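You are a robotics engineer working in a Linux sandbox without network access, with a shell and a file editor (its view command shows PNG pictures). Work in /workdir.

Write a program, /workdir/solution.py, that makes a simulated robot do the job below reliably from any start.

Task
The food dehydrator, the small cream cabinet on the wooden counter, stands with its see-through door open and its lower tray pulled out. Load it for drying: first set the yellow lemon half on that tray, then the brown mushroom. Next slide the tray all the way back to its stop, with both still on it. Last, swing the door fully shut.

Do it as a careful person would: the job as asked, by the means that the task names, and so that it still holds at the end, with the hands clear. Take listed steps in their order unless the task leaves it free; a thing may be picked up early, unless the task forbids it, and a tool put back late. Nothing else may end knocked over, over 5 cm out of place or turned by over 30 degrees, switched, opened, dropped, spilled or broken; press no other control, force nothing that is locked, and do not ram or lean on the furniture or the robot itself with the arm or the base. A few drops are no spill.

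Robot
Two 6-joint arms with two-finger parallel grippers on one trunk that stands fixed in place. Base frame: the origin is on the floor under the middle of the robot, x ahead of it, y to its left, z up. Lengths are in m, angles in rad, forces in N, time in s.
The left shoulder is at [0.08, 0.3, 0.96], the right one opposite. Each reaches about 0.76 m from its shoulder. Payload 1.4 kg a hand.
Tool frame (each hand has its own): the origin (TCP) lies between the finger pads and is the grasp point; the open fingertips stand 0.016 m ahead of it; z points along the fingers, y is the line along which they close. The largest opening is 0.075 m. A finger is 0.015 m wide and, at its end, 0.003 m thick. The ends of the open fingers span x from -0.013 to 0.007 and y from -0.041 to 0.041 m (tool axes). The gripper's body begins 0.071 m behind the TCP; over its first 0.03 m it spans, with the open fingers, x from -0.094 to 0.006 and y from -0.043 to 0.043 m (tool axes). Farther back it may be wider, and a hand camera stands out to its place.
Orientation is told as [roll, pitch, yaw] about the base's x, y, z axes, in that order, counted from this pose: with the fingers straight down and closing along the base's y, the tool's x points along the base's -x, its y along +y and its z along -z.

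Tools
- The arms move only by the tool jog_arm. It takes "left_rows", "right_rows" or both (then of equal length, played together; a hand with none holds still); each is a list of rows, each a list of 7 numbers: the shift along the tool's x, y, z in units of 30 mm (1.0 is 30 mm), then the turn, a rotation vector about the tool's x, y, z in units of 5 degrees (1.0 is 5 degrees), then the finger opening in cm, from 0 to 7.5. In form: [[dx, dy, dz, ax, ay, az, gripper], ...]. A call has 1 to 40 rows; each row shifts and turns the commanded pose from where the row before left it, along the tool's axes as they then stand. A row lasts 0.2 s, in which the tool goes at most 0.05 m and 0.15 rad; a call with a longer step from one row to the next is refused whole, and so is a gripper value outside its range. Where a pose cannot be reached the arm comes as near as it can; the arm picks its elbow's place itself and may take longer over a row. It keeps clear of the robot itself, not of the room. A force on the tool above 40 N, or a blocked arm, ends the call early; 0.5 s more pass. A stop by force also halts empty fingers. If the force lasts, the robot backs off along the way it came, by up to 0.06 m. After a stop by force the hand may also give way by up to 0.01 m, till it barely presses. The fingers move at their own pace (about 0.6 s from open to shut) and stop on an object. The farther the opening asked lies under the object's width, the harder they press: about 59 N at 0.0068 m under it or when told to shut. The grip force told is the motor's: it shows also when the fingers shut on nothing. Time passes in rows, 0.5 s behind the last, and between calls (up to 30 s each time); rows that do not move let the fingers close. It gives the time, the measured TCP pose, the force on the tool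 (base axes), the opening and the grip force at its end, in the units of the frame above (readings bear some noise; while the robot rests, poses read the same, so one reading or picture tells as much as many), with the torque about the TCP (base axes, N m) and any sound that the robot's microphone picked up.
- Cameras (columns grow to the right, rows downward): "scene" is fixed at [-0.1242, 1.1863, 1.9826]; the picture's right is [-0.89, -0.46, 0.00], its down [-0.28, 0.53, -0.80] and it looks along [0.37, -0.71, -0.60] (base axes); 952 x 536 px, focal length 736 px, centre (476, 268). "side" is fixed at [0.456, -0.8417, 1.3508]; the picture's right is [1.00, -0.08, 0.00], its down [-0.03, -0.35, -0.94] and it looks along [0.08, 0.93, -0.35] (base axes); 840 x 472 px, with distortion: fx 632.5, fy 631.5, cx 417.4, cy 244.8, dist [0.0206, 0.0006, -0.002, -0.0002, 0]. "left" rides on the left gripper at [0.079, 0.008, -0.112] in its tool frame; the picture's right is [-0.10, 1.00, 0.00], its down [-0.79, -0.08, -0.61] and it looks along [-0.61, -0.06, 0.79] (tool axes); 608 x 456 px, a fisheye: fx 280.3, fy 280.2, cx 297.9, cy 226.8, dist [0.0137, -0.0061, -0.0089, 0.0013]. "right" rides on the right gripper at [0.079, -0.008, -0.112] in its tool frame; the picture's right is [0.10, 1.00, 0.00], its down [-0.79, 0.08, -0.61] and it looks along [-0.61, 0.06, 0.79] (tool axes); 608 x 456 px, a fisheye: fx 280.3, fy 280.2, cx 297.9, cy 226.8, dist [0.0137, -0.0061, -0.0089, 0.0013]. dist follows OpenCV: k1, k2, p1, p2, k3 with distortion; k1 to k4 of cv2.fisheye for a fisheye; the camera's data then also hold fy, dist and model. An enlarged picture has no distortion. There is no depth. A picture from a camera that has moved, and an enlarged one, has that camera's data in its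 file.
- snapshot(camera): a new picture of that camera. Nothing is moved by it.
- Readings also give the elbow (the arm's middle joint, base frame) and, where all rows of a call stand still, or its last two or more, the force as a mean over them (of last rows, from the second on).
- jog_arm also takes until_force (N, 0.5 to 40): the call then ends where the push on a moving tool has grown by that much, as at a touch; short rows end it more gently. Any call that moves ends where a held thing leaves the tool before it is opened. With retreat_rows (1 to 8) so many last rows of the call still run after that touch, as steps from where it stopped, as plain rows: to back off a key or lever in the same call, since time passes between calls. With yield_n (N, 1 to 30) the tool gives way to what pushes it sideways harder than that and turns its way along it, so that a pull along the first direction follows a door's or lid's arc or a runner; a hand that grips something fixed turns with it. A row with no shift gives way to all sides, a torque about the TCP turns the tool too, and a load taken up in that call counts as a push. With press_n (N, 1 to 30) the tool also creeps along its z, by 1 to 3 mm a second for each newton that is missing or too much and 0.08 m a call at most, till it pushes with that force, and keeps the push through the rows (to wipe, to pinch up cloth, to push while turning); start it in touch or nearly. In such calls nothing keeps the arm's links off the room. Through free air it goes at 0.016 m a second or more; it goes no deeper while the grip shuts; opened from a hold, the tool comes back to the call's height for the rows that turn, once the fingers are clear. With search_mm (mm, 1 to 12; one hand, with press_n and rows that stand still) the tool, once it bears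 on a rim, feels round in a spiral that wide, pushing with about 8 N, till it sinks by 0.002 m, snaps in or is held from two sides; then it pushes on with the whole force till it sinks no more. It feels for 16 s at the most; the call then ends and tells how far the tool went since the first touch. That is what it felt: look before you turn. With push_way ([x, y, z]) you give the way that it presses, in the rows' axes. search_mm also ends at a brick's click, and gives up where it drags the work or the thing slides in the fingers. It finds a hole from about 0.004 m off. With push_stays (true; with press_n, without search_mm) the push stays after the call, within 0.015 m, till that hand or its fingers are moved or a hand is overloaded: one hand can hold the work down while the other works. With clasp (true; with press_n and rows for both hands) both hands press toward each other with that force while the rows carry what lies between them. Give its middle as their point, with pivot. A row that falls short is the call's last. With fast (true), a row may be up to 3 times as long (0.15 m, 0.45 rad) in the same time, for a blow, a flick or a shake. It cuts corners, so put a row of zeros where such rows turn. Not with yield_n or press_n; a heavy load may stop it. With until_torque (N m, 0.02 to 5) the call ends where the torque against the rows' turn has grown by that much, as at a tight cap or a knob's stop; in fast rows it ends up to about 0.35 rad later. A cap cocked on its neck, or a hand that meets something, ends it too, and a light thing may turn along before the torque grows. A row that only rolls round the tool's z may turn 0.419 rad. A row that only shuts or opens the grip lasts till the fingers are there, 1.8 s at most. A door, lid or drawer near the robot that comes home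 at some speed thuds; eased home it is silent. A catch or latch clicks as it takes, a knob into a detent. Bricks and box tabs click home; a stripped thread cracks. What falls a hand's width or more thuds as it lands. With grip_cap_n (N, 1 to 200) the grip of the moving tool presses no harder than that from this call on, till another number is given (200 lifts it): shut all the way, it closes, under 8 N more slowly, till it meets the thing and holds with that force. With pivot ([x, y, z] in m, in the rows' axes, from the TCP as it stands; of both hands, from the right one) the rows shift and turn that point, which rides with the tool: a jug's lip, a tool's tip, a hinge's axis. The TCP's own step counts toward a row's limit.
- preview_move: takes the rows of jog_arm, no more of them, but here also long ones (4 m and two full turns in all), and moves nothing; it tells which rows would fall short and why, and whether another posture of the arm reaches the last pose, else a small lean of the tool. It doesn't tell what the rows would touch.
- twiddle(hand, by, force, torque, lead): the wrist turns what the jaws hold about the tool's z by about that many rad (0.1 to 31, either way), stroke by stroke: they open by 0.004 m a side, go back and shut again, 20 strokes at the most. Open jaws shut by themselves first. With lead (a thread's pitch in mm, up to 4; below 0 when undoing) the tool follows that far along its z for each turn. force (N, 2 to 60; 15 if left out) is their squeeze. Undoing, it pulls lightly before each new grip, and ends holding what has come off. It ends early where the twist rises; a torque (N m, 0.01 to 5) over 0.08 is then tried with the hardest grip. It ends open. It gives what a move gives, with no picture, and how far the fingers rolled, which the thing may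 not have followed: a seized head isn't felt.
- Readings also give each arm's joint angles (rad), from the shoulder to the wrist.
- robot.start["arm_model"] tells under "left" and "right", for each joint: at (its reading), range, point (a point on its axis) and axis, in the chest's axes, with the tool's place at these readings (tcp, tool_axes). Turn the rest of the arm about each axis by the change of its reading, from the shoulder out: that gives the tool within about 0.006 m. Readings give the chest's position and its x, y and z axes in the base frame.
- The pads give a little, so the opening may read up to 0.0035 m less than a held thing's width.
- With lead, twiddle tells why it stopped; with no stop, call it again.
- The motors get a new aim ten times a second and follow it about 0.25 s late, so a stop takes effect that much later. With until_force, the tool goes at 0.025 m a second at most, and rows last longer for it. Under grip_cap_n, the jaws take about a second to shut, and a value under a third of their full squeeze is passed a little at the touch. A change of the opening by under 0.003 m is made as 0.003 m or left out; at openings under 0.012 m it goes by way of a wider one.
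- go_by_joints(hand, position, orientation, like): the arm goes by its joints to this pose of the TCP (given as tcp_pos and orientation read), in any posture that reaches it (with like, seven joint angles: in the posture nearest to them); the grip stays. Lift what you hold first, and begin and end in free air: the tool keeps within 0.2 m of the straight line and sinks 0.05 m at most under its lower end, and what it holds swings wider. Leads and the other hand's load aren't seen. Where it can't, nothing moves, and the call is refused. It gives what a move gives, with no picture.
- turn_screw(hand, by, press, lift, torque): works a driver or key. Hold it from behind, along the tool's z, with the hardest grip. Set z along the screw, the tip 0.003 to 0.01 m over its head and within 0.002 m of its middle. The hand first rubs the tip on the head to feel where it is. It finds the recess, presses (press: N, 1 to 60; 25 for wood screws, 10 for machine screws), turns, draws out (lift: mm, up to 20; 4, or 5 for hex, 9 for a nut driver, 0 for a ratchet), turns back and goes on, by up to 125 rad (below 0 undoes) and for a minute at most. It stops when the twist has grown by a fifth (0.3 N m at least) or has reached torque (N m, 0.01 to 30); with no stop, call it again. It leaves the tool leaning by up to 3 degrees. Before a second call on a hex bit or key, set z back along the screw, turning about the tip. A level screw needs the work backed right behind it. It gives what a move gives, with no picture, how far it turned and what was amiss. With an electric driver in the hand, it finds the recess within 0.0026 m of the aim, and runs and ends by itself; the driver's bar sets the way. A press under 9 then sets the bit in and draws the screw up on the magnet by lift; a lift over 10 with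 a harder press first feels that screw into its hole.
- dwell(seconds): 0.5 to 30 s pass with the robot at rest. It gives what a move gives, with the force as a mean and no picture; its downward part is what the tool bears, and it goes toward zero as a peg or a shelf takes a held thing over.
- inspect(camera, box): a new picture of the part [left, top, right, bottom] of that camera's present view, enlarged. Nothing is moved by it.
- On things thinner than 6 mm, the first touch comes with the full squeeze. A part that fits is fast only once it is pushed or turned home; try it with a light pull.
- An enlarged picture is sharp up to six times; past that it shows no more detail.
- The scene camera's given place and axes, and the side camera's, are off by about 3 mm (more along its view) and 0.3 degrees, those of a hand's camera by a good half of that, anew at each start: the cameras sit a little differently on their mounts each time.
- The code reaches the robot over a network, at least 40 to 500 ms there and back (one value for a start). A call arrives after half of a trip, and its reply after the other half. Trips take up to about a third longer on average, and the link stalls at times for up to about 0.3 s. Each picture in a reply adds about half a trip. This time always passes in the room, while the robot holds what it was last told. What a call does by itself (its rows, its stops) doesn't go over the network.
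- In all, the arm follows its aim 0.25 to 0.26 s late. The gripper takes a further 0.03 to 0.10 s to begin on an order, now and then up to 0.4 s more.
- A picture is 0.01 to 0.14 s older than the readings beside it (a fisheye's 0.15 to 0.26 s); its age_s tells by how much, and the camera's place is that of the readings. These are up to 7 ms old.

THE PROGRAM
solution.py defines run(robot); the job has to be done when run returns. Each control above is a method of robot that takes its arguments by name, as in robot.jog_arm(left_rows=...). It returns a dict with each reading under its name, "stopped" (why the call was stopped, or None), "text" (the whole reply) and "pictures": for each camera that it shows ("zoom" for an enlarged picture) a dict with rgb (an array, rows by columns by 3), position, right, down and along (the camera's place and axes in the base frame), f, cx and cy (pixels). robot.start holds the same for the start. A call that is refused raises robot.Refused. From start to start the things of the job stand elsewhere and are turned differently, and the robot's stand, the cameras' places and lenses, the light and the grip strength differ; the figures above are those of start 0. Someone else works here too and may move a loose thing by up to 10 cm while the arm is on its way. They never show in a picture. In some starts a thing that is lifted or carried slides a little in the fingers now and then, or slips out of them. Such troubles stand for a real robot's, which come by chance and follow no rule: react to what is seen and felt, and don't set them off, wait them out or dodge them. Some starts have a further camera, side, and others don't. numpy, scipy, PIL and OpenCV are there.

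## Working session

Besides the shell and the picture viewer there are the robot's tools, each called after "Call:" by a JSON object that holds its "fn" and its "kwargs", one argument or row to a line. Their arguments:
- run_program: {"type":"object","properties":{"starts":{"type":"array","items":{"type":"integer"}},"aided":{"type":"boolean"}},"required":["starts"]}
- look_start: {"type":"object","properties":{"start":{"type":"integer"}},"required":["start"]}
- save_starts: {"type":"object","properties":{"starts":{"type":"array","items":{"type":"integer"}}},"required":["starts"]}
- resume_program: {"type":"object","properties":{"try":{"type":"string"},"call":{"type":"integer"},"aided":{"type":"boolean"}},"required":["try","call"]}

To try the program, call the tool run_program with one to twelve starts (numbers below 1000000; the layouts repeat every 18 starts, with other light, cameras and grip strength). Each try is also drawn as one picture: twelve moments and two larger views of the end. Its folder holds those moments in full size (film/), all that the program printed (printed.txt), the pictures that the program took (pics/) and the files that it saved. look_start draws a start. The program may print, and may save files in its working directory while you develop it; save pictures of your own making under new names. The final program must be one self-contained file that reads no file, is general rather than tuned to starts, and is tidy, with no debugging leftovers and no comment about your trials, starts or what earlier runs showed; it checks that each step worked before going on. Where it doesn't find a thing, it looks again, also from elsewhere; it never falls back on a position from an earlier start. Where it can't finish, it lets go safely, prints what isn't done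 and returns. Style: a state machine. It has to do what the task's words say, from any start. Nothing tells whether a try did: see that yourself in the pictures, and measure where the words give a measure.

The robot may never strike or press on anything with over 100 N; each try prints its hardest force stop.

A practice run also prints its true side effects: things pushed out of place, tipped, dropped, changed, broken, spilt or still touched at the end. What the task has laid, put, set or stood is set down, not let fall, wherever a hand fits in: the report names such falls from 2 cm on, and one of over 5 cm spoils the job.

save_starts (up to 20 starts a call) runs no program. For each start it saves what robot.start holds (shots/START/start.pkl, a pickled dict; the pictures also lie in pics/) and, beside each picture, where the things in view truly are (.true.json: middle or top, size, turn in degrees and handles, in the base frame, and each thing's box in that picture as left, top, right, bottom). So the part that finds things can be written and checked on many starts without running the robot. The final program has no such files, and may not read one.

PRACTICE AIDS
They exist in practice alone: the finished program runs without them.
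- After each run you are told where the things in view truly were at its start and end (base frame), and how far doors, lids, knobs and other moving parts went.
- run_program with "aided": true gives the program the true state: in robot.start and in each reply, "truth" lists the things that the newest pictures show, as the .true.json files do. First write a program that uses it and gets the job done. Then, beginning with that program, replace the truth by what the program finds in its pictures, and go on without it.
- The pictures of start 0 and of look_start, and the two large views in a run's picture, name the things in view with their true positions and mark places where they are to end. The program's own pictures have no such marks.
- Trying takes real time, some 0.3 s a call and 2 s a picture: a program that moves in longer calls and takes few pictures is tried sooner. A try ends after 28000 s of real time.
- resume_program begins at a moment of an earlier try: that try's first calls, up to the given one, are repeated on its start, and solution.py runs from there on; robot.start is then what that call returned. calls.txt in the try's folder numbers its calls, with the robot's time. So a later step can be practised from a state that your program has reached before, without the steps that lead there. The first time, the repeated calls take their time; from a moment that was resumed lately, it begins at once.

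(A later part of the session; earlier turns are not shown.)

```bash
cd /workdir/dev && cat src/50_control.py src/60_plan.py
```

```text
# ------------------------------------------------------------------ moving an arm

ROW_SHIFT, ROW_TURN, MOST_ROWS = 0.03, np.radians(5), 40
FREE, CAREFUL, CREEP = 0.028, 0.012, 0.005          # tool travel in one row
FRICTION_LAG = np.radians([0.17, 0.65, 0.42, 0.38, 0.28, 0.3])      # each joint trails its command by so much
FIRST_DOUBT = np.concatenate([np.radians([1.0, 1.0, 1.2, 2.5, 2.5, 2.5]), [0.007, 0.007, 0.003]])
DRIFT = np.concatenate([np.radians([0.3, 0.3, 0.4, 0.8, 0.8, 0.8]), [0.001, 0.001, 0.001]])


class Blocked(Exception):
    """A move met something or lost its load, or no free way was found."""


def shifted(pose, shift):
    return pose[0] + shift, pose[1]


class Arm:
    """One arm. Its poses are the hand's true ones, as far as the sightings so far tell."""

    def __init__(self, robot, hand, readings):
        self.robot, self.hand, self.readings = robot, hand, readings
        self.kinematics = Kinematics(robot.start, hand)
        self.errors, self.covariance = np.zeros(len(FIRST_DOUBT)), np.diag(FIRST_DOUBT ** 2)
        self.opening = self.width
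        self.aim = self.reading()       # the reading that the present command gives in free air
        self.drag = np.zeros(6)         # which way friction holds each joint back, from -1 to 1

    @property
    def width(self):
        return float(np.clip(self.readings[f"{self.hand}_grip_width"], 0, WIDE_OPEN))

    @property
    def holds(self):
        """Whether the fingers press on something as thick as the food."""
        return self.width > 0.025 and self.readings[f"{self.hand}_gripper_force"] > 0.45

    @property
    def force(self):
        return np.array(self.readings[f"{self.hand}_wrist_force"])

    def reading(self):
        angles = self.readings[f"{self.hand}_orientation"]
        axes = Rotation.from_euler("xyz", angles).as_matrix() @ FINGERS_DOWN
        return np.array(self.readings[f"{self.hand}_tcp_pos"]), axes

    def pose(self):
        tcp, axes = self.reading()
        error = self.kinematics.effect(tcp, axes) @ self.errors
        return tcp + error[3:], turn(error[:3]) @ axes

    def balls(self):
        return self.kinematics.balls(*self.pose(), self.width)

    def bulk(self):
        """The arm as an obstacle to the other one."""
        centres, radii = self.balls()
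        keep = [2, 14, 22, 34, 37, *range(-11, -3)]
        return Balls(centres[keep], np.maximum(radii[keep], 0.05))

    def reading_for(self, tcp, axes):
        read_tcp, read_axes = tcp, axes
        for _ in range(3):
            error = self.kinematics.effect(read_tcp, read_axes) @ self.errors
            read_tcp, read_axes = tcp - error[3:], turn(-error[:3]) @ axes
        return read_tcp, read_axes

    def command(self):
        tcp, axes = self.aim
        lead = self.kinematics.effect(tcp, axes)[:, :6] @ (FRICTION_LAG * self.drag)
        return tcp + lead[3:], turn(lead[:3]) @ axes

    def jog(self, rows, **limits):
        """Play rows of [shift, turn]; returns why they were stopped, or None."""
        rows = [[*map(float, row), 100 * self.opening] for row in rows]
        for first in range(0, len(rows), MOST_ROWS):
            try:
                reply = self.robot.jog_arm(**{f"{self.hand}_rows": rows[first:first + MOST_ROWS]}, **limits)
            except self.robot.Refused as refusal:
                reply = {"stopped": str(refusal)}
            self.readings.update(reply)
            if reply["stopped"]:
                self.aim, self.drag = self.reading(), np.zeros(6)
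                return reply["stopped"]
            if "out of reach" in reply["text"]:
                self.aim = self.reading()
        return None

    def follow(self, poses, step):
        """Go through the poses in straight lines, leading each joint by what friction takes."""
        rows, travel, command = [], 0.0, self.command()
        for pose in poses:
            (tcp, axes), (to_tcp, to_axes) = self.aim, self.reading_for(*pose)
            shift, twist = to_tcp - tcp, rotvec(to_axes @ axes.T)
            count = int(max(np.linalg.norm(shift) / step, np.linalg.norm(twist) / min(5 * step, 0.1))) + 1
            for share in np.arange(1, count + 1) / count:
                self.aim = tcp + share * shift, turn(share * twist) @ axes
                effect = self.kinematics.effect(*self.aim)[:, :6]
                joints = np.linalg.lstsq(effect, np.concatenate([twist, shift]) / count, rcond=1e-3)[0]
                self.drag = np.clip(self.drag + 8 * joints / FRICTION_LAG, -1, 1)
                (was, was_axes), command = command, self.command()
                rows.append(np.concatenate([(command[0] - was) @ was_axes / ROW_SHIFT,
                                            rotvec(was_axes.T @ command[1]) / ROW_TURN]))
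            travel += np.linalg.norm(shift) + 0.15 * np.linalg.norm(twist)
        self.covariance = self.covariance + np.diag(DRIFT ** 2) * (min(travel, 0.3) / 0.3)
        stopped = self.jog(rows + [np.zeros(6)])
        if stopped:
            raise Blocked(f"the {self.hand} arm: {stopped}")

    def go(self, poses, step, within=0.005):
        """Go through the poses in free air, then make up for what the soft joints leave of the last one."""
        self.follow(poses, step)
        for _ in range(3):
            self.aim = self.reading()
            if self.miss(poses[-1]) < within:
                break
            self.follow(poses[-1:], CAREFUL)

    def slide(self, pose, way, stations, step):
        """Go along a line to these distances past the pose, steering back onto the line at each."""
        for distance in stations:
            self.follow([shifted(pose, distance * way)], step)
            stray = self.reading()[0] - self.aim[0]
            self.aim = shifted(self.aim, np.clip(stray - (stray @ way) * way, -0.008, 0.008))

    def press(self, pose, way):
        """Push on from just before the pose until the hand gets no farther; returns how far past it that is."""
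        reached = []
        for depth in np.arange(-0.005, 0.05, 0.003):
            self.follow([shifted(pose, depth * way)], CREEP)
            reached.append((self.pose()[0] - pose[0]) @ way)
            stalled = len(reached) > 3 and reached[-1] - reached[-4] < 0.0025 and reached[-1] > -0.008
            if stalled or reached[-1] > 0.014 or -self.force @ way > 32:
                break
        return reached[-1]

    def miss(self, pose):
        tcp, axes = self.pose()
        return max(np.linalg.norm(pose[0] - tcp), 0.1 * np.linalg.norm(rotvec(pose[1] @ axes.T)))

    def open_to(self, opening):
        self.opening = opening
        self.jog([np.zeros(6)] * 2)

    def shut(self, force):
        self.opening = 0.0
        self.jog([np.zeros(6)] * 3, grip_cap_n=force)

    def snapshot(self):
        return self.robot.snapshot(camera=self.hand)["pictures"][self.hand]

    def view(self, picture):
        """A picture just taken by this hand, with its camera where it truly is."""
        (read_tcp, read_axes), (tcp, axes) = self.reading(), self.pose()
        twist = axes @ read_axes.T
        return hand_view(moved(picture, twist, tcp + twist @ (picture["position"] - read_tcp)), tcp, axes, self.width)

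    def sight(self, view, cabinet):
        """Learn the arm's errors from the cabinet in a hand picture; returns whether that worked."""
        effect = self.kinematics.effect(*self.reading())
        change, covariance, share = sight_cabinet(view, self.pose()[0], cabinet, effect, self.covariance)
        if share < 0.55:
            return False
        self.errors = self.errors + change[:-1]
        self.covariance = covariance[:-1, :-1] + np.diag(DRIFT ** 2) * 0.1
        return True


# ------------------------------------------------------------------ planning

FINGER_COUNT = 2 * len(FINGER_BALLS)
USUAL_TILT = np.radians(55)
CARRY_HEIGHT = COUNTER_HEIGHT + 0.04
HOVER = 0.028                       # a load waits this high over the tray
RUN_UP = 0.04                       # a push begins this far before what it pushes
PUSH_OPENING = 0.008
HAND_OVER = np.radians(25)          # an arm that can't shut the door leaves it at least this wide


@dataclass(frozen=True, eq=False)
class Load:
    """Food in the hand. All is in the tool frame; `plumb` was upright while the food still rested."""
    kind: Kind
    middle: np.ndarray
    axis: np.ndarray
    plumb: np.ndarray

    @classmethod
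    def of(cls, food, pose):
        tcp, axes = pose
        return cls(food.kind, (food.middle - tcp) @ axes, food.axis @ axes, UP @ axes)

    def at(self, pose):
        tcp, axes = pose
        return Food(self.kind, tcp + axes @ self.middle, axes @ self.axis)

    @property
    def level_tilt(self):
        """The hand's tilt at which the food lies as it lay."""
        return np.arctan2(-self.plumb[0], -self.plumb[2])

    def points(self):
        kind = self.kind
        side = unit(np.cross(self.axis, [0.01, 1.0, 0.0]))
        ring = heading(np.arange(8) * np.pi / 4)[:, :2] @ np.stack([side, np.cross(self.axis, side)])
        rims = [(kind.stand, 0.0), *kind.profile[[0, 6, -1]]]
        return self.middle + np.vstack([r * ring + (z - kind.middle) * self.axis for r, z in rims])


def clearance(arm, tcp, axes, opening, solids, touchable=(), load=None):
    """The least gap between the arm and the solids. Fingers and load may meet the touchable ones."""
    centres, radii = arm.kinematics.balls(tcp, axes, opening)
    gaps = [(solid.distance(centres[..., FINGER_COUNT:, :]) - radii[FINGER_COUNT:]).min(-1) for solid in touchable]
    if load:
        points = tcp[..., None, :] + load.points() @ np.swapaxes(axes, -1, -2)
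        centres, radii = np.concatenate([centres, points], -2), np.concatenate([radii, np.zeros(points.shape[-2])])
    gaps += [(solid.distance(centres) - radii).min(-1) for solid in solids]
    return np.min(gaps, 0)


def spare_reach(arm, tcp, axes):
    """Reach in hand at true poses, for which the motors have to read a little otherwise."""
    middle = np.unravel_index(np.argmax(arm.kinematics.solve(tcp, axes).spare), tcp.shape[:-1])
    error = arm.kinematics.effect(tcp[middle], axes[middle]) @ arm.errors
    return arm.kinematics.solve(tcp - error[3:], turn(-error[:3]) @ axes).spare


def plan_path(arm, goal, solids, load=None, margin=0.03):
    """A smooth way to the goal pose that keeps clear of the solids; a load is kept level and low."""
    (tcp, axes), (to_tcp, to_axes), opening = arm.pose(), goal, arm.width
    twist = rotvec(to_axes @ axes.T)
    knots = np.linspace(0, 1, 5)

    def paths(bends, count):
        s = np.linspace(0, 1, count + 1)
        blend = np.stack([np.interp(s, knots, e) for e in np.eye(len(knots))[1:-1]], 1)
        bend = blend @ bends
        twists = turn(bend[..., 3:].reshape(-1, 3)).reshape(bend.shape[:2] + (3, 3))
        return tcp + s[:, None] * (to_tcp - tcp) + bend[..., :3], twists @ turn(s[:, None] * twist) @ axes

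    def costs(bends):
        p, r = paths(bends, 24)
        gap = clearance(arm, p, r, opening, solids, load=load)
        spare = arm.kinematics.solve(p, r).spare
        reach_wanted = np.minimum(0.015, np.linspace(spare[0, 0], spare[0, -1], p.shape[1]))
        steps = np.linalg.norm(np.diff(p, axis=1), axis=-1) + 0.08 * np.linalg.norm(np.diff(r, axis=1), axis=(-2, -1))
        danger = (np.maximum(1 - gap / margin, 0) ** 3 * 12 + np.maximum(reach_wanted - spare, 0) * 1500)
        if load:
            danger = danger + 15 * np.maximum((p + r @ load.middle)[..., 2] - load.kind.middle - CARRY_HEIGHT, 0)
        return np.sum((steps + 0.004) * (1 + np.maximum(danger[:, 1:], danger[:, :-1])), 1) + 3 * np.sum(steps ** 2, 1)

    spread = np.array([0.06, 0.06, 0.06] + ([0.0, 0.0, 0.25] if load else [0.25] * 3))
    best = np.zeros((1, 3, 6))
    for scale in (1.0, 1.0, 0.6, 0.4, 0.3, 0.2, 0.15, 0.1):
        noise = 0.7 * (RANDOM.normal(size=(100, 3, 6)) + RANDOM.normal(size=(100, 1, 6))) * spread * scale
        tries = np.concatenate([best, best[RANDOM.integers(len(best), size=100)] + noise])
        best = tries[np.argsort(costs(tries))[:6]]
    p, r = (a[0] for a in paths(best[:1], 48))
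    gap = clearance(arm, p, r, opening, solids, load=load)
    if gap.min() < min(0.004, gap[0] - 0.002, gap[-1] - 0.002):
        raise Blocked(f"no free way for the {arm.hand} arm")
    return list(zip(p[12::12], r[12::12])) if not load else list(zip(p[6::6], r[6::6]))


def bearing(arm, point):
    offset = point - arm.kinematics.base
    return np.arctan2(offset[..., 1], offset[..., 0])


def merit(gap, spare):
    """Plans are ranked by their tightest spot; below 0 they won't do."""
    gap, spare = np.minimum(gap, 0.02), np.minimum(1.5 * (spare - 0.002), 0.02)
    return np.minimum(gap, spare) + 0.1 * (gap + spare)


def stroke(tcp, axes, way, count):
    """Poses along a straight way from each pose; the first index runs along the way."""
    line = tcp + np.linspace(0, 1, count)[:, None, None] * way
    return line, np.broadcast_to(axes, line.shape + (3,))


def grasp_pose(food, axes):
    kind = food.kind
    return food.middle + (kind.grip_height - kind.middle) * food.axis - axes @ kind.pad, axes


class Grasp(NamedTuple):
    axes: np.ndarray
    approach: np.ndarray            # from the grasp back to where the last, straight stretch begins
    load: Load
    merit: float


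def plan_grasps(arm, food, support, solids):
    """For each tilt of the hand, the best way to take the food."""
    grasps = []
    for tilt in np.radians(np.arange(20, 76, 2.5)):
        swing, slope = combinations(np.radians(np.arange(-60, 61, 7.5)), np.radians([20, 45, 70, 90]))
        yaw = bearing(arm, food.middle) + swing
        tcp, axes = grasp_pose(food, tool_axes(yaw, tilt))
        approach = 0.055 * (np.sin(slope)[:, None] * UP - np.cos(slope)[:, None] * heading(yaw))
        line, along = stroke(tcp, axes, approach, 5)
        load = Load.of(Food.resting(food.kind, food.foot), (tcp[0], axes[0]))
        gap = np.minimum(clearance(arm, line, along, food.kind.release, solids, [support]).min(0),
                         clearance(arm, line[2:], along[2:], food.kind.width, solids, load=load).min(0))
        score = merit(gap, spare_reach(arm, line, along).min(0))
        score -= 0.003 * np.abs(swing) + 0.002 * np.abs(slope - 0.9) + 0.02 * (axes[:, :, 1] @ food.axis) ** 2
        k = np.argmax(score)
        grasps.append(Grasp(axes[k], approach[k], Load.of(food, (tcp[k], axes[k])), score[k]))
    return grasps


def resting_pose(load, spot, axes):
    """The pose in which the load just touches the surface at the spot."""
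    return spot + load.kind.depth(axes @ load.axis)[..., None] * UP - axes @ load.middle, axes


class Placing(NamedTuple):
    spot: np.ndarray
    axes: np.ndarray
    merit: float


def placing_options(arm, load, cabinet, solids, leans=(0.0,)):
    """All ways to set the load on the tray: spots, hand poses and merits."""
    inset = 0.04
    x, y, swing, lean = combinations(np.arange(cabinet.tray_front + inset, -0.01, 0.017),
                                     np.linspace(inset - TRAY_HALF_WIDTH, TRAY_HALF_WIDTH - inset, 10),
                                     np.radians([-24, -12, 0, 12, 24]), leans)
    spots = cabinet.point(np.stack([x, y, np.full_like(x, TRAY_MESH)], 1))
    tcp, axes = resting_pose(load, spots, tool_axes(bearing(arm, spots) + swing, load.level_tilt + lean))
    line, along = stroke(tcp, axes, HOVER * UP, 2)
    gap = clearance(arm, line, along, load.kind.release, solids, cabinet.tray(), load).min(0)

    def within_rim(x, y):
        return np.minimum(TRAY_HALF_WIDTH - np.abs(y), x - cabinet.tray_front)

    fingers = cabinet.local(arm.kinematics.balls(tcp, axes, load.kind.release)[0][:, :FINGER_COUNT])
    finger_gap = np.where(fingers[..., 2] < TRAY_RIM + 0.008, within_rim(fingers[..., 0], fingers[..., 1]) - 0.006, 1.0)
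    score = merit(np.minimum(gap, finger_gap.min(1)), spare_reach(arm, line, along).min(0))
    score += 0.15 * np.minimum(within_rim(x, y) - 0.06, 0) - 0.003 * np.abs(swing)
    return spots, tcp, axes, score - 0.008 * np.abs(lean) / load.kind.may_lean


def plan_placing(arm, load, cabinet, solids, next_kind=None):
    """The best place on the tray, which leaves room for the thing that comes next."""
    kind = load.kind
    spots, _, axes, score = placing_options(arm, load, cabinet, solids, kind.may_lean * np.array([-0.5, 0, 0.5, 1]))
    if next_kind:
        sample = Food.resting(next_kind, np.zeros(3))
        next_load = Load.of(sample, grasp_pose(sample, tool_axes(0.0, USUAL_TILT)))
        later_spots, tcp, later_axes, later = placing_options(arm, next_load, cabinet, solids)
        best = np.argsort(-later)[:60]
        centres, radii = arm.kinematics.balls(tcp[best], later_axes[best], next_kind.release)
        for spot in np.unique(spots, axis=0):
            gap = np.minimum((Food.resting(kind, spot).bulk().distance(centres) - radii).min(1),
                             np.linalg.norm(later_spots[best] - spot, axis=1) - kind.radius - next_kind.radius)
            here = np.all(spots == spot, 1)
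            left = np.minimum(later[best], 1.2 * gap).max()
            score[here] = 0.7 * np.minimum(score[here], left) + 0.15 * (score[here] + left)
    k = np.argmax(score)
    return Placing(spots[k], axes[k], score[k])


def touch_pose(point, inward, axes, opening):
    """The pose in which the fingertips meet, about this point, an upright face that is pushed `inward`."""
    corners = tip_corners(opening) @ np.swapaxes(axes, -1, -2)
    middle = corners.mean(-2)
    lead = np.sum((corners - middle[..., None, :]) * inward[..., None, :], -1).max(-1, keepdims=True)
    return point - middle - lead * inward, axes


def plan_push(arm, cabinet, solids):
    """The pose that ends the push on the tray's front rim. The fingertips stand askew, to bridge the thin rim."""
    side, tilt, roll, swing = combinations([-0.1, -0.08, -0.06, 0.06, 0.08, 0.1], np.radians([70, 76, 82]),
                                           np.radians([-60, 60]), np.radians([-20, -10, 0, 10, 20]))
    rim = cabinet.point([TRAY_HOME, 0, (TRAY_BOTTOM + TRAY_RIM) / 2]) + side[:, None] * cabinet.axes[:, 1]
    inward = cabinet.axes[:, 0]
    yaw = bearing(arm, rim) + swing
    tcp, axes = touch_pose(rim, inward, tool_axes(yaw, tilt, roll), PUSH_OPENING)
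    line, along = stroke(tcp + 0.005 * inward, axes, -(cabinet.tray_out + RUN_UP) * inward, 12)
    gap = clearance(arm, line, along, PUSH_OPENING, solids).min(0)
    score = merit(gap, spare_reach(arm, line, along).min(0)) - 0.006 * np.abs(yaw - cabinet.yaw) + 0.006 * (tilt - 1.3)
    k = np.argmax(score)
    return tcp[k], axes[k]


def door_touch(arm, cabinet, angle, radius, height, tilt, slant):
    """The pose in which the shut fingers touch the door's outer face, at most `slant` off square."""
    inward = cabinet.yaw - angle
    point = (cabinet.point(HINGE) + np.multiply.outer(radius, heading(inward - np.pi / 2))
             + np.multiply.outer(height, UP) - DOOR_HALF_THICKNESS * heading(inward))
    yaw = np.clip(bearing(arm, point), inward - slant, inward + slant)
    return touch_pose(point, heading(inward), tool_axes(yaw, tilt), 0.0)


class Swing(NamedTuple):
    arm: Arm
    poses: list                     # from clear of the door to where this arm leaves it
    end_angle: float
    merit: float


def plan_swing(arm, cabinet, solids):
    """The push on the door's outer face with which this arm brings it farthest toward shut."""
    options = combinations(np.arange(0.1, 0.235, 0.022), [0.115, 0.14, 0.165],
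                           np.radians([55, 68, 80]), np.radians([30, 42, 54]))
    first = cabinet.door_angle + np.radians(9)
    angles = np.linspace(first, 0, int(first / np.radians(6)) + 2)
    merits = []
    for angle in angles:
        tcp, axes = door_touch(arm, cabinet, angle, *options)
        pane, handle = replace(cabinet, door_angle=angle).door()
        gap = np.minimum(clearance(arm, tcp, axes, 0.0, [handle], [pane]),
                         clearance(arm, tcp - 0.008 * heading(cabinet.yaw - angle), axes, 0.0, solids))
        merits.append(merit(gap, spare_reach(arm, tcp, axes) - 0.005))
    merits = np.minimum.accumulate(merits, 0)
    radius = options[0]
    fits = (merits > 0.008) & ((angles[:, None] > HAND_OVER) | (radius > 0.17))
    last = np.where(fits[-1], len(angles) - 1, np.sum(fits & (angles[:, None] > HAND_OVER), 0) - 1)
    score = np.where(last > 1, merits[last, np.arange(len(last))] + 0.1 * radius - 0.2 * angles[last], -1.0)
    k = np.argmax(score)
    poses = [door_touch(arm, cabinet, angle, *(values[k] for values in options)) for angle in angles[:last[k] + 1]]
    return Swing(arm, poses, angles[last[k]], score[k])
```

```bash
cd /workdir/dev && cat src/80_job.py; cat x_dev.py; cat lib.py; cat rep.sh mk.sh ed.py
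```

```text
# ------------------------------------------------------------------ the job

FOOD = (LEMON, MUSHROOM)            # in the order in which they go on the tray
LOOKOUTS = [((-0.30, -0.26, 0.17), 10, 42), ((-0.30, -0.16, 0.15), 5, 44), ((-0.30, -0.40, 0.17), 15, 40)]
LEFT_LOOKOUT = ((-0.34, 0.22, 0.17), -20, 45)       # place in the cabinet's frame, heading and tilt in degrees
KNUCKLE_FORCE = 15.0                # squeeze of the empty fingers while they push
MOST_VISITS = 16


class Job:
    """The state machine. Each state is a method that returns the next state, or None at the end."""

    def __init__(self, robot):
        self.robot = robot
        readings = dict(robot.start)
        self.arms = self.left, self.right = [Arm(robot, hand, readings) for hand in ("left", "right")]
        self.pictures = {name: picture for name, picture in robot.start["pictures"].items() if name in FIXED_CAMERAS}
        self.cameras = {}           # fixed cameras: name -> (whole view, its small turn and shift)
        self.cabinet = self.cans = None
        self.food = {}              # kind -> where it was last seen, unless it is in the hand
        self.lookout = 0
        self.kind = self.grasp = self.load = self.placing = None
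        self.tray_pressed = self.tray_in = self.door_shut = False

    def run(self):
        state, visits = self.locate, Counter()
        while state:
            visits[state] += 1
            if visits[state] > MOST_VISITS:
                state = self.give_up
            try:
                state = state()
            except Blocked as trouble:
                print(trouble)
                state = self.recover

    # ---- looking and moving

    def fixed_view(self, picture):
        view = View(picture)
        for arm in self.arms:
            view.block(*arm.balls(), 0.012)
        return view

    def close_ups(self, low, high):
        """Enlarged pictures of a box in the cabinet's frame, from the fixed cameras that see it."""
        corners = self.cabinet.point(np.stack(combinations(*zip(low, high)), 1))
        views = []
        for name, (whole, error) in self.cameras.items():
            uv = np.clip(whole.project(corners), 0, [whole.width, whole.height])
            if np.ptp(uv, axis=0).min() > 40:
                box = [int(edge) for edge in (*uv.min(0), *uv.max(0))]
                picture = self.robot.inspect(camera=name, box=box)["pictures"]["zoom"]
                views.append(self.fixed_view(moved(picture, turn(error[:3]), picture["position"] + error[3:])))
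        return views

    def look(self, arm):
        """Take a hand picture and sight the cabinet in it; returns the view and whether that worked."""
        picture = arm.snapshot()
        view = arm.view(picture)
        if arm is self.right and self.load:
            view.block([self.load.at(arm.pose()).middle], [self.load.kind.radius], 0.004)
        sighted = arm.sight(view, self.cabinet)
        return arm.view(picture), sighted

    def solids(self, arm, without=()):
        """All that the arm has to keep clear of, but for the counter, the lower tray and the door."""
        cabinet = self.cabinet
        fixed = cabinet.shell() + cabinet.tray(upper=True) + [cabinet.dial()] + cabinet.off_limits()
        cans = [cabinet.counter(piled=CAN_HEIGHT)] if self.cans is None else self.cans
        food = [food.bulk() for kind, food in self.food.items() if kind not in without]
        return fixed + cans + food + [other.bulk() for other in self.arms if other is not arm]

    def move(self, arm, goal, within=0.005):
        load = self.load if arm is self.right else None
        solids = self.solids(arm) + [self.cabinet.counter()] + self.cabinet.tray() + self.cabinet.door()
        arm.go(plan_path(arm, goal, solids, load), CAREFUL if load else FREE, within)

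    def withdraw(self, arm):
        """Bring the hand to where it is out of the way and has a view of the cabinet."""
        spot, yaw, tilt = LEFT_LOOKOUT if arm is self.left else LOOKOUTS[self.lookout % len(LOOKOUTS)]
        goal = self.cabinet.point(spot), tool_axes(self.cabinet.yaw + np.radians(yaw), np.radians(tilt))
        if arm.miss(goal) > 0.03:
            self.move(arm, goal, 0.02)

    def on_tray(self, kind):
        return kind in self.food and self.cabinet.local(self.food[kind].foot)[2] > TRAY_MESH / 2

    def plan_placing(self, load):
        solids = self.solids(self.right, without=[load.kind]) + [self.cabinet.counter()] + self.cabinet.door()
        waiting = [kind for kind in FOOD if kind is not load.kind and not self.on_tray(kind)]
        return plan_placing(self.right, load, self.cabinet, solids, *waiting)

    def check_load(self, view):
        """See where the food sits in the fingers now, as it may have slid."""
        arm = self.right
        if not arm.holds:
            raise Blocked(f"the {self.kind.name} has slipped out")
        tcp, axes = arm.pose()
        food = spot_food(view, self.cabinet, self.load.at((tcp, axes)))
        if food:
            self.load = replace(self.load, middle=(food.middle - tcp) @ axes)

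    # ---- states

    def locate(self):
        """Find the cabinet and its open door."""
        views = {name: self.fixed_view(picture) if name in FIXED_CAMERAS else self.right.view(picture)
                 for name, picture in self.pictures.items()}
        guess = search_cabinet(list(views.values()), self.robot.start["chest position"])
        cabinet, errors, share = refine_cabinet(list(views.values()), guess)
        if share < 0.55:
            return self.look_around
        self.cabinet = cabinet
        self.cameras = {name: (views[name], error) for name, error in zip(views, errors) if name in FIXED_CAMERAS}
        views = self.close_ups((-0.3, 0.0, 0.0), (0.0, 0.27, DOOR_TOP))
        self.cabinet = find_door(views, cabinet, DOOR_WIDEST - np.radians(np.arange(40)), bias=0.15)
        return self.survey

    def look_around(self):
        """Raise the right hand close to the chest, look ahead with it, and take new fixed pictures."""
        arm = self.right
        self.lookout += 1
        spot = arm.kinematics.base + [0.27, 0.06 * (self.lookout % 3), 0.16]
        above = np.array([*arm.pose()[0][:2], spot[2]]), arm.pose()[1]
        arm.go([above, (spot, tool_axes(0.25, np.radians(42)))], FREE, 0.02)
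        self.pictures = {name: self.robot.snapshot(camera=name)["pictures"][name] for name in {*self.pictures, "right"}}
        return self.locate

    def survey(self):
        """Look over the counter and the tray, and choose the next step by what is seen."""
        self.withdraw(self.right)
        view, sighted = self.look(self.right)
        if not sighted:
            return self.look_again
        views = [view] + self.close_ups((-COUNTER_AHEAD, -0.62, 0.0), (0.05, 0.13, 0.05))
        self.cabinet = find_tray(views, self.cabinet)
        self.cans = find_cans(views, self.cabinet)
        found = [find_food(views, self.cabinet, kind) for kind in FOOD]
        self.food = {food.kind: food for food, score in found if score > 0.4}
        self.kind = next((kind for kind in FOOD if not self.on_tray(kind)), None)
        if self.kind:
            return self.approach if self.kind in self.food else self.look_again
        self.tray_in = self.tray_pressed and self.cabinet.tray_out < 0.008
        return self.swing_door if self.tray_in else self.push_tray

    def look_again(self):
        """Survey from the next lookout."""
        self.lookout += 1
        return self.survey

    def approach(self):
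        """Choose a grasp that also allows setting the food down, and bring the open hand before it."""
        arm, food, cabinet = self.right, self.food[self.kind], self.cabinet
        solids = self.solids(arm, without=[self.kind]) + cabinet.tray() + cabinet.door()
        grasps = plan_grasps(arm, food, cabinet.counter(), solids)
        grasps = sorted(grasps, key=lambda grasp: 0.004 * abs(grasp.load.level_tilt - USUAL_TILT) - grasp.merit)[:5]
        self.grasp = max(grasps, key=lambda grasp: min(grasp.merit, self.plan_placing(grasp.load).merit) + grasp.merit)
        if self.grasp.merit < -0.004:
            print(f"no way to take the {self.kind.name}")
            return self.look_again
        arm.open_to(WIDE_OPEN if self.grasp.merit > 0.012 else self.kind.release)
        self.move(arm, shifted(grasp_pose(food, self.grasp.axes), self.grasp.approach))
        return self.close_in

    def close_in(self):
        """Bring the fingers round the food, guided by the hand's camera."""
        arm, (axes, approach, _, _), planned = self.right, self.grasp, self.food[self.kind]
        food = spot_food(self.look(arm)[0], self.cabinet, planned)
        if food is None or np.linalg.norm(food.middle - planned.middle) > 0.02:
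            return self.survey
        length = np.linalg.norm(approach)
        for start, within in ((length, 0.005), (0.02, 0.006), (0.02, 0.009)):
            pose = grasp_pose(food, axes)
            arm.go([shifted(pose, start * unit(approach))], CAREFUL, 0.01)
            arm.slide(pose, -unit(approach), [-0.45 * start, -0.2 * start, 0.0], CREEP)
            food = spot_food(arm.view(arm.snapshot()), self.cabinet, food)
            if food is None:
                break
            self.food[self.kind] = food
            if np.linalg.norm(grasp_pose(food, axes)[0] - arm.pose()[0]) < within:
                return self.take
        arm.follow([shifted(pose, approach)], CAREFUL)
        return self.survey

    def take(self):
        """Grip the food lightly and lift it a little."""
        arm, pose, approach = self.right, self.right.pose(), self.grasp.approach
        arm.shut(self.kind.squeeze)
        if not arm.holds:
            arm.open_to(self.kind.release)
            arm.follow([shifted(pose, approach)], CAREFUL)
            return self.survey
        self.load = Load.of(self.food.pop(self.kind), pose)
        arm.follow([shifted(pose, 0.008 * UP), shifted(pose, 0.6 * approach + 0.008 * UP)], CREEP)
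        return self.carry

    def carry(self):
        """Bring the food, low over the counter, to just above a free spot on the tray."""
        arm = self.right
        self.check_load(self.look(arm)[0])
        self.placing = self.plan_placing(self.load)
        self.move(arm, shifted(resting_pose(self.load, self.placing.spot, self.placing.axes), HOVER * UP))
        return self.set_down

    def set_down(self):
        """Lower the food until it rests on the tray, let go and lift the hand off."""
        arm = self.right
        self.check_load(self.look(arm)[0])
        pose = resting_pose(self.load, self.placing.spot, self.placing.axes)
        arm.slide(pose, -UP, [-0.016, -0.008], CREEP)
        arm.aim = arm.reading()
        arm.follow([shifted(pose, -0.002 * UP)], CREEP)
        if arm.pose()[0][2] > pose[0][2] + 0.002:
            arm.follow([shifted(pose, -0.006 * UP)], CREEP)
        self.food[self.kind], self.load = self.load.at(arm.pose()), None
        arm.open_to(self.kind.release)
        arm.follow([shifted(pose, HOVER * UP)], CREEP)
        return self.survey

    def push_tray(self):
        """Push the tray by its front rim until it goes no farther."""
        arm, cabinet = self.right, self.cabinet
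        inward, travel = cabinet.axes[:, 0], cabinet.tray_out
        home = plan_push(arm, cabinet, self.solids(arm, without=FOOD) + [cabinet.counter()] + cabinet.door())
        arm.open_to(PUSH_OPENING)
        self.move(arm, shifted(home, -(travel + RUN_UP) * inward))
        self.look(arm)
        stations = [-travel - 0.024, -travel - 0.01, *np.arange(0.015 - travel, -0.01, 0.045)]
        arm.slide(home, inward, stations + [-0.008], 0.008)
        reached = arm.press(home, inward)
        self.tray_pressed = abs(reached) < 0.012
        self.cabinet = replace(cabinet, tray_out=0.0 if self.tray_pressed else travel)
        self.food = {}
        arm.go([shifted(home, -(self.cabinet.tray_out + 0.06) * inward)], CAREFUL, 0.01)
        return self.survey

    def swing_door(self):
        """Push the door toward shut with the arm that gets it farthest."""
        cabinet = self.cabinet
        swings = [plan_swing(arm, cabinet, self.solids(arm) + [cabinet.counter()]) for arm in self.arms]
        arm, poses, end_angle, _ = max(swings, key=lambda swing: swing.merit)
        inward = heading(cabinet.yaw - end_angle)
        if len(poses) < 2:
            raise Blocked("no way to push the door")
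        arm.shut(KNUCKLE_FORCE)
        self.move(arm, poses[0], 0.01)
        self.look(arm)
        if end_angle > 0:
            arm.follow(poses, CAREFUL)
        else:
            arm.follow(poses[:-1], CAREFUL)
            arm.press(poses[-1], inward)
        arm.follow([shifted(poses[-1], -0.04 * inward)], CAREFUL)
        self.cabinet = replace(cabinet, door_angle=end_angle)
        self.withdraw(arm)
        return self.check_door

    def check_door(self):
        """See how far the door stands open."""
        views = [self.look(arm)[0] for arm in self.arms] + self.close_ups((-0.2, -0.15, 0.0), (0.0, 0.15, DOOR_TOP))
        self.cabinet = find_door(views, self.cabinet, np.arange(0, DOOR_WIDEST, np.radians(0.5)))
        for arm in self.arms:
            self.withdraw(arm)
        self.door_shut = self.cabinet.door_angle < np.radians(1.2)
        return None if self.door_shut else self.swing_door

    def recover(self):
        """After a stop or a slip, go on from what is left."""
        arm = self.right
        if self.cabinet is None:
            return self.give_up
        if self.tray_in:
            return self.check_door
        if self.load:
            arm.follow([shifted(arm.pose(), 0.012 * UP)], CREEP)
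            if arm.holds:
                return self.carry
            self.load = None
        return self.survey

    def give_up(self):
        """Set down what is held, take the hands away and tell what is left undone."""
        arm = self.right
        with suppress(Blocked):
            if self.load and arm.holds:
                foot = self.load.at(arm.pose()).foot
                over_tray = self.cabinet.tray()[0].hides(foot, foot - UP)
                drop = self.cabinet.local(foot)[2] - over_tray * TRAY_MESH
                arm.follow([shifted(arm.pose(), -drop * UP)], CREEP)
        with suppress(Blocked):
            if self.load:
                self.load = None
                arm.open_to(WIDE_OPEN)
                arm.follow([shifted(arm.pose(), HOVER * UP)], CREEP)
        for arm in self.arms if self.cabinet else []:
            with suppress(Blocked):
                self.withdraw(arm)
        steps = {f"{kind.name} on the tray": self.on_tray(kind) for kind in FOOD}
        steps.update({"tray slid in": self.tray_in, "door shut": self.door_shut})
        print("Not done:", ", ".join(step for step, done in steps.items() if not done))


def run(robot):
    Job(robot).run()


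# ---- dev harness
import pickle, time as _time, traceback
_LOG=[]; _OUT=open('dev.txt','w'); _TRUTH={}; _RD={}
def _say(*a): print(*a,file=_OUT,flush=True)
np.set_printoptions(precision=1,suppress=True,linewidth=220)
def _pack(r):
    r=dict(r)
    if r.get('pictures'): r['pictures']={k:{**p,'rgb':None} for k,p in r['pictures'].items()}
    return r
class _Rec:
    def __init__(s,r):
        s.r=r; s.start=r.start; s.Refused=r.Refused; _LOG.append(('start',{},_pack(r.start))); s.note(r.start)
    def note(s,r):
        for t in r.get('truth') or []: _TRUTH[t['name']]=t
        _RD.update(r)
    def __getattr__(s,n):
        def f(**k):
            r=getattr(s.r,n)(**k); _LOG.append((n,k,_pack(r))); s.note(r)
            if n=='jog_arm':
                odd={a:b for a,b in r.items() if not any(w in a for w in('tcp_pos','orientation','wrist_','grip','joint','elbow','chest','time','text','pictures','truth','mean force')) and b}
                if odd: _say('    !',len(_LOG)-1,odd)
            return r
        return f
def _mm(p): return (np.asarray(p)*1000).round(1)
def _wrap(owner,name,show):
    f=owner[name] if isinstance(owner,dict) else getattr(owner,name)
    def g(*a,**k):
        r=f(*a,**k); _say('   ',name,f'#{len(_LOG)-1}',show(r,*a,**k)); return r
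    if isinstance(owner,dict): owner[name]=g
    else: setattr(owner,name,g)
def _tr(kind):
    t=_TRUTH.get(kind.name); h=_TRUTH.get('dehydrator door')
    if not t or not h: return ''
    return f"true {_mm(np.array(t['centre'])-(np.array(h['pivot'])-HINGE))} tilt {t.get('tilt')}"
def _fd(f): return None if f is None else f"{_loc(f.middle-(f.kind.middle-f.kind.height/2)*f.axis)} tilt {np.degrees(np.arccos(np.clip(f.axis[2],-1,1))):.0f}"
def _ang(R): return np.degrees([np.arctan2(R[1,2],R[0,2]),np.arccos(-R[2,2])]).round(1)
_J=[None]
def _loc(p): return _mm(_J[0].cabinet.local(p)) if _J[0].cabinet else _mm(p)
G=globals()
_CASES=[]
def _pv(v): return {'pic':{**v.picture,'rgb':cv2.imencode('.png',v.picture['rgb'])[1]},'blocked':cv2.imencode('.png',v.blocked)[1]}
def _keep(name):
    f=G[name]
    def g(v,c,*a,**kw):
        more=dict(kind=a[0].kind.name,middle=a[0].middle,axis=a[0].axis) if name=='spot_food' else {}
        _CASES.append(dict(fn=name,n=len(_LOG)-1,views=[_pv(x) for x in (v if isinstance(v,list) else [v])],cab=vars(c),truth=dict(_TRUTH),held=_J[0].load is not None,pose=_J[0].right.pose(),width=_J[0].right.width,**more))
        return f(v,c,*a,**kw)
    G[name]=g
_sight0=Arm.sight
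def _sight(a,view,cab,*x,**k):
    before=a.pose(); cov=a.covariance; r=_sight0(a,view,cab,*x,**k)
    _CASES.append(dict(fn='sight',n=len(_LOG)-1,views=[_pv(view)],cab=vars(cab),hand=a.hand,base=a.kinematics.base,reading=a.reading(),before=before,cov=cov,pose=a.pose(),ok=r,held=_J[0].load is not None,truth=dict(_TRUTH),drag=a.drag.copy(),width=a.width))
    return r
Arm.sight=_sight
_keep('spot_food'); _keep('find_tray'); _keep('find_door')
_wrap(G,'find_food',lambda r,v,c,k,*a:f'{k.name} {_fd(r[0])} score {r[1]:.2f} {_tr(k)}')
_wrap(G,'spot_food',lambda r,v,c,f:f'{f.kind.name} {_fd(r)} {"" if r is None else _mm(r.middle-f.middle)} {_tr(f.kind)}')
_wrap(G,'find_cans',lambda r,v,c,*a:[_mm(c.local(p.foot))[:2].round().tolist() for p in r])
_wrap(G,'sight_cabinet',lambda r,v,tcp,c,e,*a:f'share {r[2]:.2f} shift {_mm((e@r[0][:-1])[3:])} turn {np.degrees((e@r[0][:-1])[:3])}')
_wrap(G,'find_door',lambda r,*a,**k:f'{np.degrees(r.door_angle):.1f} true {_TRUTH.get("dehydrator door",{}).get("now")}')
_wrap(G,'find_tray',lambda r,*a,**k:f'{1000*r.tray_out:.0f} true {_TRUTH.get("lower dehydrator tray",{}).get("now")}')
_wrap(Arm,'follow',lambda r,a,P,st,*x,**k:f'{a.hand[0]} at {_loc(a.pose()[0])} {_ang(a.pose()[1])} miss {_mm(a.pose()[0]-P[-1][0])} F {a.force} w {a.width*1000:.1f} f {a.readings[a.hand+"_gripper_force"]}')
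_wrap(Arm,'press',lambda r,a,*x:f'reached {r*1000:.1f}')
_wrap(Arm,'shut',lambda r,a,o,**k:f'{a.hand[0]} {o} w {a.width*1000:.1f} f {a.readings[a.hand+"_gripper_force"]}')
def run(robot):
    rec=_Rec(robot); job=Job(rec); _J[0]=job
    import inspect as _i
    src=[n for n in vars(Job) if callable(getattr(Job,n))]
    for n in src[src.index('locate'):]:
        if len(_i.signature(getattr(Job,n)).parameters)>1: continue
        def mk(n,f):
            def g():
                _say(n,f't={_RD.get("time")}', *([f'grasp {_ang(job.grasp.axes)} app {_mm(job.grasp.approach)} merit {job.grasp.merit*1000:.0f}'] if n=='close_in' else []),*([f'spot {_loc(job.placing.spot)} {_ang(job.placing.axes)} merit {job.placing.merit*1000:.0f} held {_mm(job.load.middle)}'] if n=='set_down' else []))
                try: return f()
                except Blocked as e: _say('   BLOCKED',e); raise
            return g
        setattr(job,n,mk(n,getattr(job,n)))
    try: job.run()
    except Exception: _say(traceback.format_exc()); raise
    finally:
        _say('end',_RD.get('time'))
        pickle.dump(_CASES,open('cases.pkl','wb'))
        if type(robot).__name__!='Replay': pickle.dump(_LOG,open('log.pkl','wb'))
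import glob, json, pickle, sys, os, time
_src=''.join(open(f).read() for f in sorted(glob.glob('/workdir/dev/src/[0-8]*.py')))
open('/workdir/dev/_sol.py','w').write(_src)
sys.path.insert(0,'/workdir/dev')
from _sol import *
import _sol
np.set_printoptions(precision=4,suppress=True,linewidth=200)
def load(s):
    st=pickle.load(open(f'/workdir/shots/{s}/start.pkl','rb')); th={}
    for f in glob.glob(f'/workdir/shots/{s}/pics/*.true.json'):
        for t in json.load(open(f))['things']: th[t['name']]=t
    return st,th
def true_cab(th):
    return Cabinet(np.array(th['dehydrator door']['pivot'])-HINGE,0.0,0.16,np.radians(108))
def pose_of(r,h): return np.array(r[h+'_tcp_pos']), Rotation.from_euler('xyz',r[h+'_orientation']).as_matrix()@FINGERS_DOWN
def canvas(v,s=1):
    im=v.picture['rgb'][:,:,::-1].copy(); im[v.blocked>0]=im[v.blocked>0]//2+np.array([60,0,0],np.uint8)
    return cv2.resize(im,None,fx=s,fy=s,interpolation=cv2.INTER_CUBIC)
def dots(im,uv,col=(0,0,255),s=1,r=1):
    for u,w in np.reshape(uv,(-1,2)):
        if abs(u)<5000 and abs(w)<5000: cv2.circle(im,(int(((u+.5)*s-.5)*8),int(((w+.5)*s-.5)*8)),int(r*8),col,-1,cv2.LINE_AA,3)
def mont(ims,n,path='/workdir/dev/a.png'):
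    h=max(i.shape[0] for i in ims);w=max(i.shape[1] for i in ims)
    ims=[cv2.copyMakeBorder(i,0,h-i.shape[0],0,w-i.shape[1],0) for i in ims]
    while len(ims)%n: ims.append(np.zeros_like(ims[0]))
    cv2.imwrite(path,np.vstack([np.hstack(ims[i:i+n]) for i in range(0,len(ims),n)]))
def fixed_view(st,c):
    v=View(st['pictures'][c])
    for h in('left','right'):
        v.block(*Kinematics(st,h).balls(*pose_of(st,h),0.075),0.012)
    return v
def getlog(run):
    d=glob.glob(f'/workdir/runs/{int(run):03d}_start*') if str(run).isdigit() else [f'/workdir/runs/{run}']
    L=pickle.load(open(d[0]+'/log.pkl','rb'))
    files=sorted(glob.glob(d[0]+'/pics/*.png'))
    for n,k,r in L:
        for c,p in (r.get('pictures') or {}).items():
            f=next(f for f in files if f.endswith('_'+c+'.png')); files.remove(f); p['rgb']=cv2.imread(f)[:,:,::-1].copy()
    return L
def ik(K,tcp,axes):
    at=K.solve(tcp,axes); outward=np.cross(at.sideways,UP); fu=lambda v:np.arctan2(v@outward,v[2])
    a=fu(at.elbow-at.shoulder); b=fu(at.knuckle-at.elbow)-a+ELBOW_STRAIGHT; c=fu(at.wrist-at.knuckle)-a-b
    return np.array([np.arctan2(outward[1],outward[0]),a,b,(c+np.pi)%(2*np.pi)-np.pi,np.pi/2-np.arcsin(axes[:,2]@at.sideways),-np.arctan2(axes[:,1]@at.across,axes[:,0]@at.across)])
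def cases(pat,fn):
    out=[]
    for f in sorted(glob.glob(f'/workdir/runs/{pat}/cases.pkl')):
        for c in pickle.load(open(f,'rb')):
            if c['fn']!=fn: continue
            c['run']=f.split('/')[-2]; c['cab']=Cabinet(**c['cab']); out.append(c)
    return out
def views_of(c):
    vs=[]
    for p in c['views']:
        v=View({**p['pic'],'rgb':cv2.imdecode(p['pic']['rgb'],-1)}); v.blocked=cv2.imdecode(p['blocked'],-1); vs.append(v)
    return vs
def true_food(c,kind):
    t=c['truth'].get(kind.name); h=c['truth'].get('dehydrator door')
    return Food(kind,c['cab'].point(np.array(t['centre'])+[0,0,kind.middle-kind.height/2]-(np.array(h['pivot'])-HINGE)),UP)
def kind_of(c): return LEMON if c['kind'].startswith('lemon') else MUSHROOM
def crop(im,uv,r,s=1):
    u,v=(np.array(uv)*s).astype(int); r=int(r*s); im=cv2.copyMakeBorder(im,2*r,2*r,2*r,2*r,0); u=np.clip(u,-r,im.shape[1]-3*r-1); v=np.clip(v,-r,im.shape[0]-3*r-1); return im[v+r:v+3*r,u+r:u+3*r]
#!/bin/bash
# rep.sh NNN : one line of states per start
for d in /workdir/runs/$1_start*; do echo "$(basename $d): $(grep -E '^[a-z]|BLOCKED|heard|Error|  press' $d/dev.txt | sed -E 's/ t=.*//; s/ +! [0-9]+ //; s/ +press #[0-9]+ reached//; s/; the commanded.*//; s/.heard.: //' | cut -c1-90 | tr '\n' ' ' | sed 's/survey approach close_in take carry set_down/PICK/g')"; done
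#!/bin/bash
# mk.sh extra1.py ... : library + extras -> solution.py
cd /workdir/dev; cat src/[0-8]*.py "$@" > ../solution.py; python3 -m py_compile ../solution.py && echo built; rm -rf ../__pycache__
def sub(f,a,b,n=1):
    f='/workdir/dev/'+('src/' if f[0].isdigit() else '')+f; s=open(f).read(); assert a in s,(f,a); open(f,'w').write(s.replace(a,b) if n==0 else s.replace(a,b,n))
def between(f,a,b,new):
    f='/workdir/dev/'+('src/' if f[0].isdigit() else '')+f; s=open(f).read(); i=s.index(a); j=s.index(b,i) if b else len(s); open(f,'w').write(s[:i]+new+s[j:])
```

```bash
cd /workdir/dev; head -c 5000 ../runs/014_start8/dev.txt; ls ../runs | tail -20
```

```text
locate t=0.0
    find_door #2 108.0 true 108.0
survey t=0.0
    follow #3 r at [-300.6 -259.1  169.1] [10.  41.7] miss [-0.6  0.9 -0.9] F [-1.   0.7 -1.1] w 75.0 f 0.1
    sight_cabinet #4 share 0.87 shift [-6.1  4.3  2.4] turn [ 1.1 -0.3 -0.2]
    find_tray #6 162 true 0.16
    find_cans #6 [[-171.0, -366.0], [-165.0, -450.0], [-9.0, -750.0]]
    find_food #6 lemon half [-140.1  -65.    15. ] tilt 0 score 0.78 true [-140.  -65.   15.] tilt 0
    find_food #6 mushroom [-187.9 -274.6   22.4] tilt 0 score 0.66 true [-189. -276.   22.] tilt 0
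approach t=9.1
    follow #8 r at [-203.6  -76.2   29.4] [ 8.3 74.7] miss [-1.5 -2.6 -2.6] F [-2.9 -2.2  0.9] w 71.2 f 0.0
close_in t=24.8 grasp [ 8. 75.] app [-51.2  -7.2  18.8] merit 10
    sight_cabinet #9 share 0.41 shift [-0.3 -0.5 -5.1] turn [ 0.   0.5 -0.3]
    spot_food #9 lemon half None  true [-140.  -65.   15.] tilt 0
survey t=24.8
    follow #10 r at [-299.3 -258.9  171.6] [10.  42.2] miss [0.7 1.1 1.6] F [-0.2  1.3 -0.2] w 71.2 f 0.0
    sight_cabinet #11 share 0.86 shift [-0.8 -0.1 -0.1] turn [ 0.1  0.  -0.1]
    find_tray #13 162 true 0.16
    find_cans #13 [[-171.0, -366.0], [-165.0, -450.0], [-15.0, -750.0]]
    find_food #13 lemon half [-140.1  -64.8   15. ] tilt 0 score 0.77 true [-140.  -65.   15.] tilt 0
    find_food #13 mushroom [-187.9 -274.4   22.3] tilt 0 score 0.65 true [-189. -276.   22.] tilt 0
approach t=30.9
    follow #15 r at [-201.2  -74.9   32.4] [ 7.9 75.1] miss [ 0.9 -1.4  0.4] F [-3.8 -2.2  2.3] w 71.2 f 0.0
close_in t=46.2 grasp [ 8. 75.] app [-51.2  -7.2  18.8] merit 10
    sight_cabinet #16 share 0.43 shift [-0.5 -0.2 -5.5] turn [ 0.1  0.6 -0.3]
    spot_food #16 lemon half None  true [-140.  -65.   15.] tilt 0
survey t=46.2
    follow #17 r at [-300.6 -261.4  170.4] [10.4 42.1] miss [-0.6 -1.4  0.4] F [-1.8  1.4 -1.2] w 71.2 f 0.0
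    sight_cabinet #18 share 0.86 shift [-0.2  0.5  0.1] turn [-0. -0. -0.]
    find_tray #20 162 true 0.16
    find_cans #20 [[-171.0, -366.0], [-165.0, -450.0], [-15.0, -750.0]]
    find_food #20 lemon half [-140.4  -64.5   15.2] tilt 0 score 0.71 true [-140.  -65.   15.] tilt 0
    find_food #20 mushroom [-187.9 -274.7   22.3] tilt 0 score 0.56 true [-189. -276.   22.] tilt 0
approach t=52.5
    follow #22 r at [-203.   -77.8   26.6] [15.6 74.3] miss [-2.3  3.4 -5.7] F [-2.9 -2.1  1.2] w 71.2 f 0.1
    follow #23 r at [-198.6  -80.3   35.5] [15.6 75.8] miss [2.  0.9 3.3] F [ 0.   1.8 -3.5] w 71.2 f 0.1
close_in t=69.0 grasp [15.5 75. ] app [-49.8 -13.8  18.8] merit 10
    sight_cabinet #24 share 0.42 shift [ 1.2  1.4 -5.2] turn [-0.2  0.6  0.3]
    spot_food #24 lemon half None  true [-140.  -65.   15.] tilt 0
survey t=69.0
    follow #25 r at [-301.2 -261.   166.4] [ 9.7 41.5] miss [-1.2 -1.  -3.6] F [-3.   1.1 -2.9] w 71.2 f 0.1
    sight_cabinet #26 share 0.85 shift [-0.2  0.5 -0.2] turn [ 0.   0.  -0.1]
    find_tray #28 162 true 0.16
    find_cans #28 [[-171.0, -366.0], [-165.0, -450.0], [-15.0, -750.0]]
    find_food #28 lemon half [-140.5  -64.    15.8] tilt 0 score 0.74 true [-140.  -65.   15.] tilt 0
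    find_food #28 mushroom [-187.9 -274.8   22.3] tilt 0 score 0.56 true [-189. -276.   22.] tilt 0
approach t=75.0
    follow #30 r at [-199.   -81.6   36.6] [15.5 75.2] miss [ 1.8 -0.8  3.8] F [-4.2 -3.1  2.4] w 71.2 f 0.0
close_in t=90.7 grasp [15.6 75. ] app [-49.8 -13.9  18.8] merit 10
    sight_cabinet #31 share 0.41 shift [-2.5 -1.3 -1. ] turn [-0.7  0.2  0.5]
    spot_food #31 lemon half None  true [-140.  -65.   15.] tilt 0
survey t=90.7
    follow #32 r at [-299.6 -260.1  169.4] [10.5 42. ] miss [ 0.4 -0.1 -0.6] F [-3.7  0.4 -3.9] w 71.2 f 0.1
    sight_cabinet #33 share 0.87 shift [ 0.2 -0.3  0.4] turn [-0.1  0.   0. ]
    find_tray #35 162 true 0.16
    find_cans #35 [[-171.0, -366.0], [-165.0, -450.0], [-9.0, -750.0]]
    find_food #35 lemon half [-140.4  -64.4   15.3] tilt 0 score 0.72 true [-140.  -65.   15.] tilt 0
    find_food #35 mushroom [-187.9 -274.6   22.2] tilt 0 score 0.57 true [-189. -276.   22.] tilt 0
approach t=97.0
    follow #37 r at [-202.1  -82.9   34. ] [15.5 75.1] miss [-1.4 -1.7  1.7] F [-1.2 -2.8  1.6] w 71.2 f 0.0
close_in t=111.9 grasp [15.5 75. ] app [-49.8 -13.9  18.8] merit 10
    sight_cabinet #38 share 0.44 shift [ 4.2  1.4 -3.9] turn [-0.2  0.3 -0.1]
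    spot_food #38 lemon half None  true [-140.  -65.   15.] tilt 0
survey t=111.9
    follow #39 r at [-298.  -259.7  166.6] [10.4 41.7] miss [ 2.   0.3 -3.4] F [-3.4  0.5 -3.4] w 71.2 f 0.1
    sight_cabinet #40 share 0.87 shift [ 0.2 -0.  -0.2] turn [ 0.1 -0.1  0. ]
    find_tray #42 162 true 0.16
    find_cans #42 [[-171.0, -366.0], [-165.0, -450.0], [-15.0, -744.0]]
    find_food #42 lemon half [-140.2  -64.7   15.1] tilt 0 score 0.75 true [-140.  -65.   15.] tilt 0
    find_food #42 mushroom [-187.7 -275.3   24.7] tilt 45 score 0.63 true [-189. -276.   22.] tilt 0
approach t=118.1
    follow #44 r at [-203.4  -75.3   34.2] [ 8.2 75.1] miss [-1.3 -2.   2.1] F [-3.7 -2.5  1.4] w 71.2 f 0.1
close_in t=134005_start12
006_start12
007_start16
007_start2
007_start5
007_start9
008_start5
009_start5
010_start5
011_start5
012_start5
013_start5
014_start0
014_start1
014_start11
014_start17
014_start23
014_start3
014_start7
014_start8
```

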